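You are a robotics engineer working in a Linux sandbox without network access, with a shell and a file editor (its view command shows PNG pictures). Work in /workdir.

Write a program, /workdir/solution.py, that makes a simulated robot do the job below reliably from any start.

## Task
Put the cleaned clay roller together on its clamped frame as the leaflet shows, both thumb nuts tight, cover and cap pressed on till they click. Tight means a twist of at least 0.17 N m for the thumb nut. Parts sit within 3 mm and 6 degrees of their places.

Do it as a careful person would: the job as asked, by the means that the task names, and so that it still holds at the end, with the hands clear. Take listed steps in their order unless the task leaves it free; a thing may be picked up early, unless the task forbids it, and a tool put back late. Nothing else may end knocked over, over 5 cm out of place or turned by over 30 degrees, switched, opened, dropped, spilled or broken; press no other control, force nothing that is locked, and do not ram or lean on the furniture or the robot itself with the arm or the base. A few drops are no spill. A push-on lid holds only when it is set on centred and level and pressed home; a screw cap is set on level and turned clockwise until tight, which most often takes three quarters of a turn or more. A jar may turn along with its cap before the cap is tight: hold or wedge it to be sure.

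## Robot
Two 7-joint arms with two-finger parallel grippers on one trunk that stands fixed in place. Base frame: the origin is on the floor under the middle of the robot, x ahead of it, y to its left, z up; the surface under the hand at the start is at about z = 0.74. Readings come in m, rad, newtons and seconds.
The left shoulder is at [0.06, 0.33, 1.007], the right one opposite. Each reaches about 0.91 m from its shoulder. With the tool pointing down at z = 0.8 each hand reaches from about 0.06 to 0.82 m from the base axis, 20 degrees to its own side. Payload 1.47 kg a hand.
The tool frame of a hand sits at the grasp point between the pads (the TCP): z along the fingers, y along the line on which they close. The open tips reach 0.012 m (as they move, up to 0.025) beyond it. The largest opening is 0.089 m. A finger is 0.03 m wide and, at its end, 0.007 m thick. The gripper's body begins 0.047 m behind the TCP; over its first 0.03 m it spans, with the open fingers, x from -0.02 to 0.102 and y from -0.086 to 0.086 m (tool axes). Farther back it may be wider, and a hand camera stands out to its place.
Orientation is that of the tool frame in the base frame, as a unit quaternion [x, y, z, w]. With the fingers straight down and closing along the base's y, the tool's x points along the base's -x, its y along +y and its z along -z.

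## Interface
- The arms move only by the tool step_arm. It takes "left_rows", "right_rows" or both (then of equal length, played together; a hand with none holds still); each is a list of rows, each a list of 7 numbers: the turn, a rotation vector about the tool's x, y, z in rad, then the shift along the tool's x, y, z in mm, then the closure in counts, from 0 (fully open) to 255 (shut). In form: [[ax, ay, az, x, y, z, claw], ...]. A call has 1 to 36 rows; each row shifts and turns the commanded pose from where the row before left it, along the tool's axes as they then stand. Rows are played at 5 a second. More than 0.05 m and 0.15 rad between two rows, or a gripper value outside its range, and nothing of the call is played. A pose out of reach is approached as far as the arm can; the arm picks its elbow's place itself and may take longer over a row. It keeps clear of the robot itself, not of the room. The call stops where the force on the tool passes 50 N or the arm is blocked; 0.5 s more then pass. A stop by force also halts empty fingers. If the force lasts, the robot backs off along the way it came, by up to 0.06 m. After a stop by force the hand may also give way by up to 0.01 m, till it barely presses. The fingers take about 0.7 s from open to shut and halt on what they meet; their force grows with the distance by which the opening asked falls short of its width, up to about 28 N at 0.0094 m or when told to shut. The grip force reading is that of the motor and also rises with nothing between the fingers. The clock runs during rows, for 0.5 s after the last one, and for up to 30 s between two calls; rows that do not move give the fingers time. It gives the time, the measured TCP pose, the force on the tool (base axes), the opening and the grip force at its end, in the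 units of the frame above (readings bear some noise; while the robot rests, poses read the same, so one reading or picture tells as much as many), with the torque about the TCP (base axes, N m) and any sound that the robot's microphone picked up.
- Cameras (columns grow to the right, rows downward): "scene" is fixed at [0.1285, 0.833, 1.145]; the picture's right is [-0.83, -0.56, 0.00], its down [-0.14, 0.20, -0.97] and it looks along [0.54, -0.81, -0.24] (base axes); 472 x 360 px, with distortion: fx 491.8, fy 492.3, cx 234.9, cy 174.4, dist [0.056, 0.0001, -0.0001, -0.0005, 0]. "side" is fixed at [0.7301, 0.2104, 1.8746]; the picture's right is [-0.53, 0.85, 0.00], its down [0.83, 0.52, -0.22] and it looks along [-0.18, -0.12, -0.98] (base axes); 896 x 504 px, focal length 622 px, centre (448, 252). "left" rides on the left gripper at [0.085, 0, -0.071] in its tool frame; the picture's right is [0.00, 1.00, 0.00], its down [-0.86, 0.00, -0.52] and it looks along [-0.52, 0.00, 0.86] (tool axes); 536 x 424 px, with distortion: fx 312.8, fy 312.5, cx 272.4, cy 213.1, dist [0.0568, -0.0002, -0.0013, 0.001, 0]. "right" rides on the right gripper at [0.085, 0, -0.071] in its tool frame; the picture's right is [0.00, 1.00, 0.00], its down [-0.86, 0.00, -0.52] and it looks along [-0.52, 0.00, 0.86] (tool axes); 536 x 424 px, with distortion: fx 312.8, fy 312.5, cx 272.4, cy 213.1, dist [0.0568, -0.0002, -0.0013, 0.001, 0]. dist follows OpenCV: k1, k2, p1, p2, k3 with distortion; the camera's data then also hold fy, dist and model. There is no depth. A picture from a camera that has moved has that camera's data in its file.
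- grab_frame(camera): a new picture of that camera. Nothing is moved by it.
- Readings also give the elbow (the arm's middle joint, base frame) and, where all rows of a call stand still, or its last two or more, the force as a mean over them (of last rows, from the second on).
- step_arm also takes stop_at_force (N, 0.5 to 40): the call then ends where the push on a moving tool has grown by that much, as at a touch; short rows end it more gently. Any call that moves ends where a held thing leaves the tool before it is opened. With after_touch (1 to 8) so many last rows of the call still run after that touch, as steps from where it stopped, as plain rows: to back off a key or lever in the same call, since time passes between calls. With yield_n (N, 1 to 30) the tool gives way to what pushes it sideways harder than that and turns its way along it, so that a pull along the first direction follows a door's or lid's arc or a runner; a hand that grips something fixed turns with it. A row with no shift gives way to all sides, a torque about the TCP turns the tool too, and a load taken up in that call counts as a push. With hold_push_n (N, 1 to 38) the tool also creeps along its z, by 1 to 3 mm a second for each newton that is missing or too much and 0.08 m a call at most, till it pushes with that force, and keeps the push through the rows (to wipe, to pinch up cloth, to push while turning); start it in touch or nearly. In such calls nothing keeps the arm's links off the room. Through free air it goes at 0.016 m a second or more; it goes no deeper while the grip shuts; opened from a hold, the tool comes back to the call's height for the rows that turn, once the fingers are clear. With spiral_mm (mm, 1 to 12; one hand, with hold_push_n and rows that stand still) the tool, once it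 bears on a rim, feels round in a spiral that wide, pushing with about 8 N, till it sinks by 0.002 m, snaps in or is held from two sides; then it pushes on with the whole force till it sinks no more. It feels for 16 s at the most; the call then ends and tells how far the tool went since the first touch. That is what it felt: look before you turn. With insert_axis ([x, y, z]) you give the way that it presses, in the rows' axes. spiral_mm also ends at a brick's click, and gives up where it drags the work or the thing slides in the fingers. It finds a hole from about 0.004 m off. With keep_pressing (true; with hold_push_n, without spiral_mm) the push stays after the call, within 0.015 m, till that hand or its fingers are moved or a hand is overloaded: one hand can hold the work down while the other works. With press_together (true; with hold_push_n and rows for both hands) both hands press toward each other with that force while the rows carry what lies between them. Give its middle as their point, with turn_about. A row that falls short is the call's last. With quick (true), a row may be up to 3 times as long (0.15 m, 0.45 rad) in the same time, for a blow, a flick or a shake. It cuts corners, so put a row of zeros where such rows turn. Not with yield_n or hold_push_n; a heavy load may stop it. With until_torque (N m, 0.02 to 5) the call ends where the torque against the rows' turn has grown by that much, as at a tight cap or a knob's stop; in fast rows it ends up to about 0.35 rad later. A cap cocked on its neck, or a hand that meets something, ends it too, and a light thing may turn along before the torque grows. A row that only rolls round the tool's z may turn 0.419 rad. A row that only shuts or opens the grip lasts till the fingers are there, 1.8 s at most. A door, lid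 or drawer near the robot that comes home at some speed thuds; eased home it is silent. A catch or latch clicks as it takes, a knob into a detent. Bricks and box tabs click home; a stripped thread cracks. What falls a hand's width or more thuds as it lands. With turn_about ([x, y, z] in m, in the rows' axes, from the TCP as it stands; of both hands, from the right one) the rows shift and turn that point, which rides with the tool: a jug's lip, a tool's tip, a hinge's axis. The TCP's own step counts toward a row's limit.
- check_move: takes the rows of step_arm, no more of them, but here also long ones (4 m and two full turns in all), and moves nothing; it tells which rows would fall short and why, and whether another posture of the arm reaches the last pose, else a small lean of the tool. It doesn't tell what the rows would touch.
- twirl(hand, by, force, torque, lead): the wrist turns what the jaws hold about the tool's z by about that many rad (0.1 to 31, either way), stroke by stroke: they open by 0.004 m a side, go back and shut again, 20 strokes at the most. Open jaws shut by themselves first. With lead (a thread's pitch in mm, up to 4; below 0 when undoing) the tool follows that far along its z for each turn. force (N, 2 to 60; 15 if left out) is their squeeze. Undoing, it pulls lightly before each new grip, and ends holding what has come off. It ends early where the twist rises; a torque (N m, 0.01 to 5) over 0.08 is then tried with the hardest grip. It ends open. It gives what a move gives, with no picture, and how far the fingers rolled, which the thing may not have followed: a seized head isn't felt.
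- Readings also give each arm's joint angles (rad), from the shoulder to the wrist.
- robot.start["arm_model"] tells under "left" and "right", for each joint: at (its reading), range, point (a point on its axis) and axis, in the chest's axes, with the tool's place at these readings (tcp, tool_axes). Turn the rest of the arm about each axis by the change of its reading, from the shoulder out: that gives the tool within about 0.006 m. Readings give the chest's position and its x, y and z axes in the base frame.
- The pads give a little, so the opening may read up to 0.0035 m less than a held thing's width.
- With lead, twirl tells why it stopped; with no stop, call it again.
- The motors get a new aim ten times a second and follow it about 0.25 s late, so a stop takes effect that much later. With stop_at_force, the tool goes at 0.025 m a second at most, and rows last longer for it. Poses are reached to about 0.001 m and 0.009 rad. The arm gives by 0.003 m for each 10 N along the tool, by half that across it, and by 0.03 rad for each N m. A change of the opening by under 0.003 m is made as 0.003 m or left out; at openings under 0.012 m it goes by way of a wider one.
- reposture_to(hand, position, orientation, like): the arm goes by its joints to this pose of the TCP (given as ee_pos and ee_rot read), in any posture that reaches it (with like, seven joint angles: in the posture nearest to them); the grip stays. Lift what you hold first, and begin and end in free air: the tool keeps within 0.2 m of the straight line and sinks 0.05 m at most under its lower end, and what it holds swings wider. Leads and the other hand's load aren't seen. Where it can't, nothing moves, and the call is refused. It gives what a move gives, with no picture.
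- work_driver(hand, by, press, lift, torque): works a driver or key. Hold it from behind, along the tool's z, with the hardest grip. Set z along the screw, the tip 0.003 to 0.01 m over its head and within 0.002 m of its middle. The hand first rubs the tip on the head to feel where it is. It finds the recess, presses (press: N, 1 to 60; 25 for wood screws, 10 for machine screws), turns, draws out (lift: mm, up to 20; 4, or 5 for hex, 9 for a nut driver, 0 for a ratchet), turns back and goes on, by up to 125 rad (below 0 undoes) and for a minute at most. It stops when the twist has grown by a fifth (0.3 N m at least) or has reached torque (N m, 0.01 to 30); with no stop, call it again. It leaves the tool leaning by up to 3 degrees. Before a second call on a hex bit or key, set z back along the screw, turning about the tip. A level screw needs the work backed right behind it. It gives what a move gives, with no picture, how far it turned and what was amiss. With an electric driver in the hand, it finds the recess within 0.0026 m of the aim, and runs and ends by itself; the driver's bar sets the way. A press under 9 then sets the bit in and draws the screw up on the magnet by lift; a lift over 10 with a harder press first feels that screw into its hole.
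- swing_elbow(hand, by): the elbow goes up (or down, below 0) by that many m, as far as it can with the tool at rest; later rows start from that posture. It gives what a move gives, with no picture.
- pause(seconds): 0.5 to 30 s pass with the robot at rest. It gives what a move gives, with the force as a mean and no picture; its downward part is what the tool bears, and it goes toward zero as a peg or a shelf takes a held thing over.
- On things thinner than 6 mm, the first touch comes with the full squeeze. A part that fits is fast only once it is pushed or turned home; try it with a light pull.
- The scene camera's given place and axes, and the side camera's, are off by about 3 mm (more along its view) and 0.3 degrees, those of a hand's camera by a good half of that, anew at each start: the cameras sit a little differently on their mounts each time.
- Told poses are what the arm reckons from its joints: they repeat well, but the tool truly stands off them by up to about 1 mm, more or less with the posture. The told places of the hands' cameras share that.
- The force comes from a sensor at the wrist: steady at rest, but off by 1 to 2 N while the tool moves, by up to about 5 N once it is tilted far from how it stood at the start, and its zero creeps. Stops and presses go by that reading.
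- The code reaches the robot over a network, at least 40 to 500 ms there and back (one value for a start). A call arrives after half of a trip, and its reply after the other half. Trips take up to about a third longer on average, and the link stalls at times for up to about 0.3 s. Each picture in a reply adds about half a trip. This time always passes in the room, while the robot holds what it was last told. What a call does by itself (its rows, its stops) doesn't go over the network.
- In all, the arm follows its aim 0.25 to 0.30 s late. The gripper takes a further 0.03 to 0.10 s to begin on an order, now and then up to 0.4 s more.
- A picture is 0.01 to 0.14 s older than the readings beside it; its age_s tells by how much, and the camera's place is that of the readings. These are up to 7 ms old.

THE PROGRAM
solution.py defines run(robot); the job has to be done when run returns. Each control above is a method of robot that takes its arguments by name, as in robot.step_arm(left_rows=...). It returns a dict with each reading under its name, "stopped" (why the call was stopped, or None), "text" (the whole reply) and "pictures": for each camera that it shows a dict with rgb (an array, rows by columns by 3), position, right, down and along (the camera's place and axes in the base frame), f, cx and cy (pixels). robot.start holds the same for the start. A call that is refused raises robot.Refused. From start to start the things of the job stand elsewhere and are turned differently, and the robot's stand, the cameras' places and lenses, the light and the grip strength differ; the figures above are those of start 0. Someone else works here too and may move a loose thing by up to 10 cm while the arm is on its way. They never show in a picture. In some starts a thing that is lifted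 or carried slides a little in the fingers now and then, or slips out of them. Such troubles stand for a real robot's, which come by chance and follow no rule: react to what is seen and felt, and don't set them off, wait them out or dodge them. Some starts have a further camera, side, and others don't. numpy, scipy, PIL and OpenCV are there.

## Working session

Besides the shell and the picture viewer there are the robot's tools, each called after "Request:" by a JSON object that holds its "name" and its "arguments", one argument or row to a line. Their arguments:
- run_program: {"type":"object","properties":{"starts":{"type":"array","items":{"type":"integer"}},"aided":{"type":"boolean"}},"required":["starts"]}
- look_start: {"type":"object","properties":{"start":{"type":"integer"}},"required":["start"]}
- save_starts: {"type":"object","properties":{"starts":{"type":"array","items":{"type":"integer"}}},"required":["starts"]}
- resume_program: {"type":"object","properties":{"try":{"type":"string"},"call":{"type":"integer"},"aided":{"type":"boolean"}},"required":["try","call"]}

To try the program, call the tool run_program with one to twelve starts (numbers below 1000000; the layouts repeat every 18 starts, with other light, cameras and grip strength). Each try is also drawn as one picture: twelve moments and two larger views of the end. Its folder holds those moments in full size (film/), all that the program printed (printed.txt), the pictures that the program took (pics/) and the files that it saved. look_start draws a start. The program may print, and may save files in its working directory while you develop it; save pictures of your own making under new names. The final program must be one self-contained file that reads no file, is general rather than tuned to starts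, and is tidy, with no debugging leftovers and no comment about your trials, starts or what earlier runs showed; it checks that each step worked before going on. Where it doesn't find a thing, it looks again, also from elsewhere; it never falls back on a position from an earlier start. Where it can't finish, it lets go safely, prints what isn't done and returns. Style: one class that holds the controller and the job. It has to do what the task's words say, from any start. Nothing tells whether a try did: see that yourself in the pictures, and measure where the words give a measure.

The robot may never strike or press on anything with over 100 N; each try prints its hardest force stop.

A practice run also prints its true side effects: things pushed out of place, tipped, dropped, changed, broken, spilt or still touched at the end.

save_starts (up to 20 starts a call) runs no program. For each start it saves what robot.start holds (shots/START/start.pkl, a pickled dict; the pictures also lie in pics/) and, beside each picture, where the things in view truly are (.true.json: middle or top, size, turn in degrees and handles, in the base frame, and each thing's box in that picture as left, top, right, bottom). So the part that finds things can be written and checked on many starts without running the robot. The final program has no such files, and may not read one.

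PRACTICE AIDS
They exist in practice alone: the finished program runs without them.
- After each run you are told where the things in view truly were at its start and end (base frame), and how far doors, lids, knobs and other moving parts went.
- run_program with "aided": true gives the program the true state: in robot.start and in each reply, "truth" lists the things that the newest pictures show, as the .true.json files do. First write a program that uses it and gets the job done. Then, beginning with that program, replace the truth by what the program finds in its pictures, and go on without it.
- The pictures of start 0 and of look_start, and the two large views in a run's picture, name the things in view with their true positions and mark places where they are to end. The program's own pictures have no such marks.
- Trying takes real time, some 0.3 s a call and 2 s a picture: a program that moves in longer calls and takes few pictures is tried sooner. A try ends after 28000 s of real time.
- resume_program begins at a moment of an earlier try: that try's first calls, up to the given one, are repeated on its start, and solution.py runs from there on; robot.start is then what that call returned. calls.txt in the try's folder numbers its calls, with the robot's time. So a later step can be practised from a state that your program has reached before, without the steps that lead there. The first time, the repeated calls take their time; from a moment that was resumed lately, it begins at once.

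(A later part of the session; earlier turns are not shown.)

```bash
cd /workdir && cat src/p_handle.py src/q_job.py; cat dev_base.py dev_log.py build.py ed.py
```

```text
    # ------------------------------------------------------------ handling

    def recheck(self, part, shot):
        """Settles a part's pose from close by; a part that has moved or gone calls for a new plan."""
        model, others, expected = part.model, self.others(part), part.pose
        upended = expected @ shift(*model.centre) @ turn(X, 180) @ shift(*-model.centre)
        found = [examine(model, pose, [shot], others, 5)
                 for pose in ([expected, upended] if INVERTED in model.stances else [expected])]
        if max(score for score, _ in found) < SURE:
            found += [(0.85 * score, pose) for score, pose in locate(model, [shot], others, model.stances)]
        found = distinct(model, found, 5)
        views = [*part.views[-3:], shot]

        def merit(pose):
            """Decides between like poses: slanting views tell most, and a grip that missed counts against one."""
            slants = [1.1 - unit(view.pose[:3, 3] - pose[:3, 3])[2] ** 2 for view in views]
            misses = sum(distance(pose, miss) < 7 and pose[:3, 2] @ miss[:3, 2] > 0.85 for miss in part.misses)
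            return np.dot(slants, [examine(model, pose, [view], others, 3)[0] for view in views]) * 0.6 ** misses

        rivals = [pair for pair in found if pair[0] >= 0.7 * found[0][0]]
        score, pose = max(rivals, key=lambda pair: merit(pair[1])) if len(rivals) > 1 else found[0]
        if score < DOUBTFUL - 0.05 * self.doubts(part, pose):
            part.state = 'lost'
            part.decoys.append(apply(expected, model.centre))
            raise Setback(f'the {model.name} is not where it was seen')
        moved = np.linalg.norm(apply(pose, model.centre) - apply(expected, model.centre))
        part.pose, part.views = pose, views if moved < 25 else [shot]
        if moved > 8 or angle_between(pose, expected) > 14:
            raise Setback(f'the {model.name} lies otherwise than planned')

    def pick(self, part, leg):
        hand, model = leg.hand, part.model
        self.set_opening(hand, leg.width + SLACK)
        goal = part.pose @ leg.grasp
        hover = max(HOVER, apply(part.pose, model.cloud)[:, 2].max() + 40 - goal[2, 3])
        self.travel(hand, shift(z=hover) @ goal, then=[goal])
        shots = [self.snap(hand)]
        self.recheck(part, shots[-1])
        self.glide(hand, shift(z=25) @ part.pose @ leg.grasp, stride=10, stop_at_force=7)
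        shots.append(self.snap(hand))
        self.recheck(part, shots[-1])
        part.pose = examine(model, part.pose, shots, self.others(part), 0)[1]
        goal = part.pose @ leg.grasp
        self.settle(hand, shift(z=22) @ goal)
        if self.lower(hand, goal[2, 3]) > 2:
            raise self.mishap(hand, goal, f'the fingers met something by the {model.name}')
        self.settle(hand, goal, 0.6)
        offset = apply(inverse(self.tool(hand)), goal[:3, 3]) * (1, 0, 1)
        self.set_opening(hand, 0)
        if not -4 < self.opening(hand) - leg.width < 2:
            self.set_opening(hand, leg.width + SLACK)
            part.misses.append(part.pose)
            raise self.mishap(hand, goal, f'the fingers missed the {model.name}')
        part.grasp, part.width, part.state = leg.grasp @ shift(*-offset), self.opening(hand), 'held'
        self.loads[hand], part.views, part.misses = part, [], []
        self.inspect_load(hand, carried=False)
        self.rise(hand, 40)

    def holding(self, hand):
        return bool(self.loads[hand]) and self.claws[hand] > 250 and self.opening(hand) > 3

    def inspect_load(self, hand, carried=True):
        """Sees how the part sits in the fingers, and gives the picture. As long as it stands, its height
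        is known; once it has been carried, it can only have slid up or down, or have swung."""
        part = self.loads[hand]
        shifted = abs(self.opening(hand) - part.width) > 2
        if shifted:
            self.call('pause', seconds=1)
        if not self.holding(hand):
            raise Setback(f'the {part.model.name} has slipped out')
        model, shot = part.model, self.snap(hand)
        pose, pivot, across = shot.tool @ inverse(part.grasp), part.grasp[:3, 3], shot.tool[:3, 1]
        level = unit(np.cross(across, Z))
        axes = np.c_[level, across, np.cross(level, across)]
        turns = (0.3, 1.2, 0.3) + 3 * bool(model.symmetry) * np.abs(pose[:3, 2] @ axes)
        spread = (0.7, 0.5, 2, *turns) if carried else (2, 0.5, 0.3, *turns)
        starts = [polish(model, shift(z=-drop) @ pose, [shot], (1, 0, 10, 0, 14, 0), axes=axes, pivot=pivot)
                  for drop in (0, 15, 30)[:carried + 2 * shifted]]
        fits = [fit(model, start, [shot], spread, axes=axes, pivot=pivot) for start in (pose, *starts)]
        pose = max(fits, key=lambda pair: pair[1] + 0.05 * (pair is fits[0]))[0]
        part.grasp, part.width = inverse(pose) @ shot.tool, self.opening(hand)
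        return shot

    def carry(self, hand, pose, height):
        """Takes the load to that height over a pose, making up for any slide, and gives a picture from there."""
        part = self.loads[hand]
        for attempt in range(3):
            if abs(self.opening(hand) - part.width) > 2:
                self.inspect_load(hand)
            try:
                self.travel(hand, shift(z=height) @ pose @ part.grasp, then=[pose @ part.grasp])
            except Setback:
                if attempt == 2:
                    raise
            shot = self.inspect_load(hand)
            if distance(self.tool(hand), shift(z=height) @ pose @ part.grasp) < 15:
                return shot
        raise Setback(f'the {part.model.name} keeps sliding')

    def release(self, hand):
        part = self.loads[hand]
        part.pose, part.state, self.loads[hand] = self.tool(hand) @ inverse(part.grasp), 'loose', None
        self.set_opening(hand, part.width + SLACK + 1)
        self.rise(hand, 35)

    def set_down(self, hand, pose):
        part = self.loads[hand]
        self.carry(hand, pose, 45)
        goal = pose @ part.grasp
        self.settle(hand, shift(z=22) @ goal)
        if self.lower(hand, goal[2, 3] - 3, force=4) > 9:
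            self.push(hand, 10, [self.tool(hand)] * 3, spiral_mm=6)
            self.lower(hand, goal[2, 3] - 3, force=4)
        self.release(hand)
        part.pose = pose

    def free_hands(self):
        """Puts back what the hands hold, or notes that it has been lost."""
        for hand, part in self.loads.items():
            if self.holding(hand):
                with contextlib.suppress(Setback, self.robot.Refused):
                    self.set_down(hand, part.pose)
            if self.loads[hand]:
                if self.holding(hand):
                    self.lower(hand, TABLE)
                self.release(hand)
                part.state = 'lost'

    # ------------------------------------------------------------ fitting

    def slide_in(self, hand, step, goal):
        """Lowers the part onto its seat, feeling for the way where it catches. Tells whether it got there."""
        floor = goal[2, 3] + UNSCREWED * (step.fixing == 'thread')
        self.settle(hand, shift(z=step.entry + 4) @ goal)
        for attempt in range(5):
            if attempt % 2:
                self.push(hand, 12, [self.tool(hand)] * 3, spiral_mm=3 + attempt // 2)
            elif attempt and step.model.symmetry and step.model is not PLATE:
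                tool, axis = self.tool(hand), (self.tool(hand) @ inverse(self.loads[hand].grasp))[:3, 3]
                swing = 12 * attempt if step.model is not COVER else 4
                self.push(hand, 6, [nudged(tool, np.r_[0, 0, 0, 0, 0, swing * np.sin(phase)], axis)
                                    for phase in np.linspace(0, 2 * np.pi, 36)])
            if not self.holding(hand):
                break
            if self.lower(hand, floor - 4) < 6.3:
                return True
        return False

    def screw_tight(self, hand, goal):
        """Turns the nut down until it is tight; one that binds on its way is taken off again."""
        self.push(hand, 6)
        for _ in range(4):
            reply = self.call('twirl', hand=hand, by=31, force=20, torque=0.24, lead=1.25)
            if 'torque asked for' in reply['text']:
                return True
        return False

    def click_home(self, hand, clicks):
        """Presses ever harder, and tells whether the click was heard."""
        for force in (16, 24, 32):
            if self.clicks == clicks:
                self.push(hand, force)
        self.rise(hand, 4)
        return self.clicks > clicks

    def is_seated(self, hand, part, step, seat):
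        """Looks whether the part sits where it belongs."""
        model, shot = part.model, self.snap(hand)
        others = neighbours(model, seat, self.others(part))
        spread = (1, 1, 1.5, 1, 1, 3 if model.symmetry else 0)
        fits = [fit(model, shift(z=z) @ seat, [shot], spread, others=others) for z in (0, 4, 8, step.entry)]
        part.pose, support = max(fits, key=lambda pair: pair[1] + 0.04 * (pair is fits[0]))
        return distance(part.pose, seat) < 3 and credit(model, part.pose, [shot], support, others) > 0.2

    def install(self, part, step, leg):
        """Takes the held part to its seat, makes it fast, lets go and checks it."""
        hand, place, clicks = leg.hand, inverse(self.frame.pose) @ leg.target, self.clicks
        for _ in range(3):
            shot = self.carry(hand, self.frames[hand] @ place, step.entry + 22)
            seat = fit(FRAME, self.frames[hand], [shot], (1.5, 1.5, 0.3, 0.1, 0.1, 0.3),
                       others=[*self.others(self.frame), (part.model, shot.tool @ inverse(part.grasp))])[0] @ place
            goal = seat @ part.grasp
            if self.slide_in(hand, step, goal):
                break
        else:
            raise self.mishap(hand, goal, f'the {part.model.name} does not go in')
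        fast = True
        if step.fixing == 'push':
            self.push(hand, 10)
        elif step.fixing == 'click':
            fast = self.click_home(hand, clicks)
        elif step.fixing == 'thread':
            fast = self.screw_tight(hand, goal)
        self.release(hand)
        if not self.is_seated(hand, part, step, seat) or not fast:
            raise Setback(f'the {part.model.name} is not home')
        part.pose, part.state = self.frame.pose @ place, 'fitted'

    # ------------------------------------------------------------ the job

    def spare(self, step):
        """The parts for this step that aren't fitted yet."""
        return [thing for thing in self.things if thing.model is step.model and thing.state != 'fitted']

    def advance(self, part, step, direct=True):
        """Takes a part one leg further on its way."""
        try:
            if part.state == 'lost':
                self.search(part)
            leg = self.plan(part, step, direct)
            self.pick(part, leg)
            if leg.final:
                self.install(part, step, leg)
            else:
                self.set_down(leg.hand, leg.target)
                part.pose = leg.rest
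        except (Setback, self.robot.Refused) as trouble:
            print(f'{step.model.name}: {trouble}')
            self.free_hands()

    def fetch_early(self):
        """Brings forward the parts that the growing roller would wall in."""
        for step in LEAFLET:
            for part in self.spare(step):
                for _ in range(5):
                    if part.pose is None or not self.gets_walled_in(part, step):
                        break
                    self.advance(part, step, direct=False)

    def accomplish(self, step):
        seat, self.mishaps = self.frame.pose @ step.seat, []
        for _ in range(16):
            part = min(self.spare(step), key=lambda thing: np.inf if thing.pose is None else distance(thing.pose, seat))
            self.advance(part, step)
            if part.state == 'fitted':
                return
        raise Setback(f'the {step.model.name} could not be fitted')

    def work(self):
        done = 0
        try:
            self.survey()
            self.fetch_early()
            for step in LEAFLET:
                self.accomplish(step)
                done += 1
            print('The clay roller is put together.')
        except (Setback, self.robot.Refused) as trouble:
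            print(f'Stopped: {trouble}. Not fitted:', ', '.join(step.model.name for step in LEAFLET[done:]))
        for hand in HANDS:
            with contextlib.suppress(Setback, self.robot.Refused):
                self.withdraw(hand)


def run(robot):
    RollerAssembly(robot).work()
import pickle,time,traceback
np.set_printoptions(precision=2,suppress=True,linewidth=200)
LOG=open('log.txt','w')
def log(*a): print(*a,file=LOG); LOG.flush()
class Spy:
    def __init__(s,robot): s._r=robot; s.out=[]; s.n=0; s.tag=''; s.st=dict(robot.start); s.truth=robot.start.get('truth')
    def __getattr__(s,name):
        f=getattr(s._r,name)
        if name in('start','Refused'): return f
        def g(**k):
            s.n+=1
            try: o=f(**k)
            except s._r.Refused as e: log(f'#{s.n}',name,'REFUSED',e); raise
            if o.get('truth'): s.truth=o['truth']
            if name=='grab_frame':
                c=k['camera']; p=dict(o['pictures'][c]); p.update(hand=c,tag=s.tag,st={a:v for a,v in s.st.items() if a not in('pictures','text','truth','arm_model')},truth=o.get('truth')); s.out.append(p); log(f'#{s.n} snap',len(s.out)-1,c,s.tag)
            elif name=='check_move':
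                if 'short' in o['text']: log(f'#{s.n} check',o['text'])
            else:
                s.st.update(o); hs=[k['hand']] if 'hand' in k else [h for h in HANDS if h+'_rows' in k]
                args={a:(len(b) if a.endswith('rows') else np.round(b,2).tolist() if isinstance(b,(list,float)) else b) for a,b in k.items() if a not in('hand','position','orientation','like')}
                extra=[l for l in o['text'].split('\n') if not l.startswith(('left_','right_','chest','clock','left joints','right joints'))]
                for h in hs: log(f'#{s.n}',name if name!='step_arm' else '',' '.join(f'{a}={b}' for a,b in args.items()),f"t={o['clock']}",np.array(o[h+'_ee_pos'])*1000,'F',o[h+'_ft_force'],'T',o[h+'_wrist_torque'],'w',round(o[h+'_opening']*1000,1),*(['q',np.degrees(o[h+'_joint angles']).round().astype(int).tolist()] if args.get(h+'_rows',99)>12 and len(args)==1 or name!='step_arm' else []),*(['|',*extra] if extra else []))
            return o
        return g
    def save(s): pickle.dump(s.out,open('shots.pkl','wb'))
NAMES={'roller bush':BUSH,'long roller':LONG_ROLLER,'short roller':SHORT_ROLLER,'spacer tube':TUBE,'roller side plate':PLATE,'thumb nut':NUT,'roller gear':GEAR,'gear cover':COVER,'roller hand crank':CRANK,'shaft cap':CAP,'roller parts board':BOARD}
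def true_pose(t):
    m=NAMES[t['name']]; T=shift(*np.array(t['centre'])*1000)@turn(Z,t['yaw'])
    if m is BOARD or not t['tilt']: T[2,3]=t['foot_top_z'][0]*1000; return T@shift(-m.centre[0],0,0)
    return T@shift(*-m.centre)
def in_frame(job,pose):
    T=inverse(job.frame.pose)@pose; return f'{T[:3,3]} yaw {heading(T):.1f} lean {lean(T):.1f}'
def tell_truth(job,model):
    for t in job.robot.truth or []:
        if NAMES.get(t['name']) is model: log('   TRUE',t['name'],in_frame(job,true_pose(t)),'tilt',t['tilt'])
def _wrap_fn(name,show):
    f=globals()[name]
    def g(*a,**k):
        r=f(*a,**k)
        if _DEPTH[0] and _DEPTH[0][-1] in _SHOW.get(name,()): log('     ',name,show(a,k,r))
        return r
    globals()[name]=g
_DEPTH=[[]]; _SHOW={'examine':('recheck',),'fit':('inspect_load','is_seated','install')}
def _rel(a,k,r):
    ax=k.get('axes',np.eye(3)); pv=k.get('pivot'); pv=a[0].centre if pv is None else pv
    d=(apply(r[0],pv)-apply(a[1],pv))@ax; w=np.degrees(Rotation.from_matrix(r[0][:3,:3]@a[1][:3,:3].T).as_rotvec())@ax
    return f'{a[0].name} {r[1]:.2f} d{d} w{w}'
_wrap_fn('examine',lambda a,k,r:f'{r[0]:.2f} {apply(r[1],a[0].centre)} yaw {heading(r[1]):.0f} lean {lean(r[1]):.0f}')
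_wrap_fn('fit',_rel)
def _truth_of(job,model,pose):
    c=[t for t in job.robot.truth or [] if NAMES.get(t['name']) is model]
    if not c: return 'no truth'
    t=min(c,key=lambda t:np.linalg.norm(np.array(t['centre'])*1000-apply(pose,model.centre)))
    e=apply(pose,model.centre)-np.array(t['centre'])*1000
    return f"ERR {e} yaw {wrapped(heading(pose)-t['yaw'],model.symmetry or 360) if model.symmetry else 0:.1f} lean {lean(pose):.1f} true tilt {t['tilt']} foot {t['foot_top_z'][0]*1000-740:.0f}"
class Dev(RollerAssembly): pass
def _wrap(name,before=None,after=None):
    f=getattr(RollerAssembly,name)
    def g(self,*a,**k):
        _DEPTH[0].append(name); t0=time.time()
        if before: before(self,*a,**k)
        try: r=f(self,*a,**k)
        except Setback as e: log('  !!',name,e); raise
        finally: _DEPTH[0].pop()
        if after: after(self,r,time.time()-t0,*a,**k)
        return r
    setattr(Dev,name,g)
def _tag(s,part,step,direct=True): s.robot.tag=step.model.name; log('=====',LEAFLET.index(step),step.model.name,part.state,'t',s.readings['clock'])
_wrap('advance',_tag)
_wrap('plan',after=lambda s,r,dt,part,*a,**k:log('  plan',r.hand,f'{r.cost:.1f}','final' if r.final else f'stop {r.target[:3,3]} lean {lean(r.target):.0f}','w',r.width,'tilt',[round(180-lean(q@r.grasp)) for q in (part.pose,r.target)],'yaw',[round(heading(q@r.grasp)) for q in (part.pose,r.target)],f'{dt:.0f}s'))
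_wrap('recheck',after=lambda s,r,dt,part,shot:log('  recheck',_truth_of(s,part.model,part.pose)))
def _load(s,r,dt,hand,**k): p=s.loads[hand]; log('  inhand',_truth_of(s,p.model,r.tool@inverse(p.grasp)))
_wrap('inspect_load',after=_load)
_wrap('install'); _wrap('search',after=lambda s,r,dt,t:log('  found',t.model.name,t.pose[:3,3],_truth_of(s,t.model,t.pose)))
_wrap('lower',after=lambda s,r,dt,*a,**k:log(f'  lower left {r:.1f}'))
_wrap('is_seated',after=lambda s,r,dt,hand,part,step,seat:log('  seated',r,(inverse(seat)@part.pose)[:3,3],in_frame(s,part.pose),_truth_of(s,part.model,part.pose)))
_wrap('survey',after=lambda s,r,dt:log('survey',f'{dt:.0f}s',[(t.model.name,t.state if t.pose is None else t.pose[:3,3].round().tolist()) for t in s.things],len(s.clutter)))
def run(robot):
    job=Dev(Spy(robot))
    try: job.work()
    except Exception: log(traceback.format_exc()); print(traceback.format_exc()[-400:])
    job.robot.save()
import glob,sys
s=''.join(open(f).read() for f in sorted(glob.glob('/workdir/src/*.py')))
for f in sys.argv[1:]: s+='\n\n'+open(f).read()
open('/workdir/solution.py','w').write(s); compile(s,'solution.py','exec'); print(len(s.splitlines()),'lines')
def sub(p,a,b,n=1):
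    s=open(p).read(); assert s.count(a)>=1,(p,a); open(p,'w').write(s.replace(a,b) if n==0 else s.replace(a,b,n))
def between(p,a,b,new):
    s=open(p).read(); i=s.index(a); j=s.index(b,i+1) if b else len(s); open(p,'w').write(s[:i]+new+s[j:])
c='src/c_parts.py'; d='src/d_hand.py'; e='src/e_see.py'; f='src/f_find.py'; m='src/m_move.py'; h='src/p_handle.py'; n='src/n_look.py'; o='src/o_plan.py'; q='src/q_job.py'
```

```bash
cd /workdir && cat lg.sh sm.sh; ls runs 2>/dev/null | tail -12; ls | head -80; grep -h -B2 -A1 "twirl" $(ls -d */016_start{4,17} 2>/dev/null | sed 's/$/\/log.txt/') | cut -c1-260 | head -40
```

```text
#!/bin/bash
# compact log view: lg.sh run [from-pattern] [lines]
sed -n "/${2:-.}/,\$p" runs/$1/log.txt | grep -v -E " snap |^#[0-9]+  (left|right)_rows=[0-9]+ t=[^|]*$" | sed -E 's/insert_axis=\[[^]]*\] //; s/stopped in row [0-9]+ \((left|right) hand\): //; s/the force on the tool changed by as much as was asked/TOUCH/; s/; the commanded pose[^|]*//; s/(left|right)_rows=/r/; s/stop_at_force/saf/; s/ T \[[^]]*\]//; s/  +/ /g' | cut -c1-260 | head -${3:-60}
#!/bin/bash
# one line per run: setbacks and insertion trouble
for r in runs/$1_*; do python3 - $r <<'P'
import sys,re
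L=open(sys.argv[1]+'/log.txt').read().split('\n'); out=[]; cur=''
for l in L:
    if l.startswith('====='): cur=l.split()[1]
    elif '!!' in l and ' install ' not in l or '!! install' in l and not (out and out[-1].endswith(l.split('install ')[1][-18:])): out.append(cur+':'+l.split(None,2)[2][-18:])
    elif 'spiral_mm' in l: out.append(cur+':spiral')
    elif 'hold_push_n=6' in l and '_rows=36' in l: out.append(cur+':wiggle')
    elif 'thud' in l: out.append(cur+':THUD')
    elif 'seated False' in l: out.append(cur+':unseated')
    elif 'Traceback' in l: out.append('CRASH')
    if 'passed' in l or 'blocked' in l: out.append(cur+':FORCE')
print(sys.argv[1][5:],f'last={cur}',*out)
P
done
014_start17
014_start7
015_start0
015_start7
016_start0
016_start1
016_start10
016_start17
016_start2
016_start3
016_start4
016_start5
base0.py
build.py
calib1.py
calib2.pkl
calib2.py
calib3.py
colstat.py
colstat2.py
dev.py
dev_aided.py
dev_base.py
dev_log.py
dev_survey.py
dimfit.py
ed.py
fitleaf.py
fitparts.py
fitparts2.py
frames.json
frames.py
geo.py
lg.sh
mkcases.py
mont.py
pics
plantest.py
runs
shades.pkl
shots
shots.py
show.py
sm.sh
solution.py
src
start0
surveys.py
t_cal.py
t_cal2.py
t_cal3.py
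t_fit.py
t_flip.py
t_flip2.py
t_fr.py
t_hand.py
t_loc.py
t_re.py
t_slide.py
t_sp.py
t_stock.py
t_sweep.py
t_v1.py
truth_all.py
  lower left 2.9
#377  left_rows=10 hold_push_n=6 insert_axis=[0.03, 0.0, 1.0] t=929.6 [660.   97.1 932.3] F [-2.1, 0.5, 5.4] T [0.13, 0.14, -0.01] w 24.4
#378 twirl by=31 force=20 torque=0.24 lead=1.25 t=991.2 [658.2  97.7 929. ] F [0.2, -0.6, -0.3] T [0.09, 0.03, 0.01] w 36.5 q [2, 43, 32, 67, -22, 78, -158] | fingers rolled: 18.5 strokes: 7
#379 twirl by=31 force=20 torque=0.24 lead=1.25 t=1050.8 [658.6  97.5 927.3] F [0.2, -0.5, -0.1] T [0.08, 0.03, 0.01] w 37.1 q [2, 43, 32, 67, -23, 78, -158] | fingers rolled: 15.708 strokes: 6
#380 twirl by=31 force=20 torque=0.24 lead=1.25 t=1084.3 [658.5  97.8 926.9] F [0.5, -0.4, -0.2] T [0.06, 0.07, 0.01] w 36.8 q [21, 39, 0, 68, -1, 75, 22] | fingers rolled: 3.595 strokes: 4 stopped: the twist at the wrist rose to the torque asked for
#381  left_rows=1 t=1085.9 [658.5  97.8 926.9] F [0.5, -0.4, -0.1] T [0.07, 0.07, 0.01] w 33.6
--
  lower left 2.5
#412  left_rows=10 hold_push_n=6 insert_axis=[0.02, -0.01, 1.0] t=1148.8 [631.8 153.7 929. ] F [-1.9, 0.5, 5.5] T [0.07, 0.26, -0.02] w 24.9
#413 twirl by=31 force=20 torque=0.24 lead=1.25 t=1212.6 [631.8 152.8 925.6] F [0.6, -0.4, -0.5] T [0.06, 0.09, 0.0] w 37.7 q [-13, 32, 39, 88, -20, 67, -171] | fingers rolled: 20.769 strokes: 7
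#414 twirl by=31 force=20 torque=0.24 lead=1.25 t=1273.1 [631.4 152.8 923.4] F [0.4, -0.7, -0.4] T [0.1, 0.07, 0.0] w 37.7 q [-11, 32, 37, 87, -19, 67, -172] | fingers rolled: 15.708 strokes: 6
#415 twirl by=31 force=20 torque=0.24 lead=1.25 t=1295.8 [631.8 152.  923.1] F [0.5, -0.4, -0.2] T [0.06, 0.08, 0.01] w 37.7 q [-2, 29, 24, 87, -12, 66, -103] | fingers rolled: 1.466 strokes: 3 stopped: the twist at the wrist rose to the torque asked for
#416  left_rows=1 t=1297.4 [631.8 152.  923.1] F [0.3, -0.6, -0.2] T [0.08, 0.05, 0.01] w 34.8
--
  lower left 3.7
#244  left_rows=10 hold_push_n=6 insert_axis=[0.02, 0.0, 1.0] t=548.2 [608.2  49.2 928.5] F [-2.3, 0.5, 5.3] T [-0.04, 0.09, -0.02] w 24.8
#245 twirl by=31 force=20 torque=0.24 lead=1.25 t=611.7 [607.9  48.3 924.1] F [-0.2, 0.2, 0.0] T [-0.01, -0.03, 0.01] w 38.0 q [-5, 39, 46, 81, -28, 72, -168] | fingers rolled: 20.944 strokes: 7
#246 twirl by=31 force=20 torque=0.24 lead=1.25 t=671.8 [608.   47.9 921.1] F [-0.1, 0.3, 0.0] T [-0.03, -0.02, 0.0] w 38.0 q [-1, 36, 39, 82, -24, 70, -160] | fingers rolled: 15.533 strokes: 6
#247 twirl by=31 force=20 torque=0.24 lead=1.25 t=694.8 [608.1  48.3 921. ] F [-0.2, 0.2, -0.1] T [-0.02, -0.03, 0.0] w 38.0 q [15, 32, 17, 82, -10, 68, -38] | fingers rolled: 1.501 strokes: 3 stopped: the twist at the wrist rose to the torque asked for
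#248  left_rows=1 t=696.3 [608.1  48.2 921. ] F [-0.2, 0.4, -0.2] T [-0.04, -0.03, 0.0] w 35.2
--
  lower left 4.2
#270  left_rows=10 hold_push_n=6 insert_axis=[0.02, 0.0, 1.0] t=745.8 [582.2 102.4 929.6] F [-3.1, 1.5, 6.2] T [0.01, 0.08, -0.02] w 24.8
#271 twirl by=31 force=20 torque=0.24 lead=1.25 t=810.6 [581.7 102.6 926.1] F [-0.6, 0.3, 0.0] T [-0.03, -0.09, 0.0] w 37.3 q [-6, 24, 34, 96, -14, 63, -157] | fingers rolled: 20.595 strokes: 7
#272 twirl by=31 force=20 torque=0.24 lead=1.25 t=870.5 [581.7 102.1 924.2] F [-0.7, 0.3, 0.2] T [-0.03, -0.11, 0.0] w 36.1 q [-5, 25, 34, 96, -15, 64, -156] | fingers rolled: 15.708 strokes: 6
#273 twirl by=31 force=20 torque=0.24 lead=1.25 t=893.9 [582.6 101.5 923.9] F [-0.6, 0.4, 0.2] T [-0.03, -0.1, -0.01] w 36.3 q [10, 22, 16, 96, -6, 63, -41] | fingers rolled: 1.92 strokes: 3 stopped: the twist at the wrist rose to the torque asked for
#274  left_rows=1 t=895.0 [582.6 101.5 923.9] F [-0.6, 0.4, 0.2] T [-0.04, -0.1, -0.01] w 36.3
```

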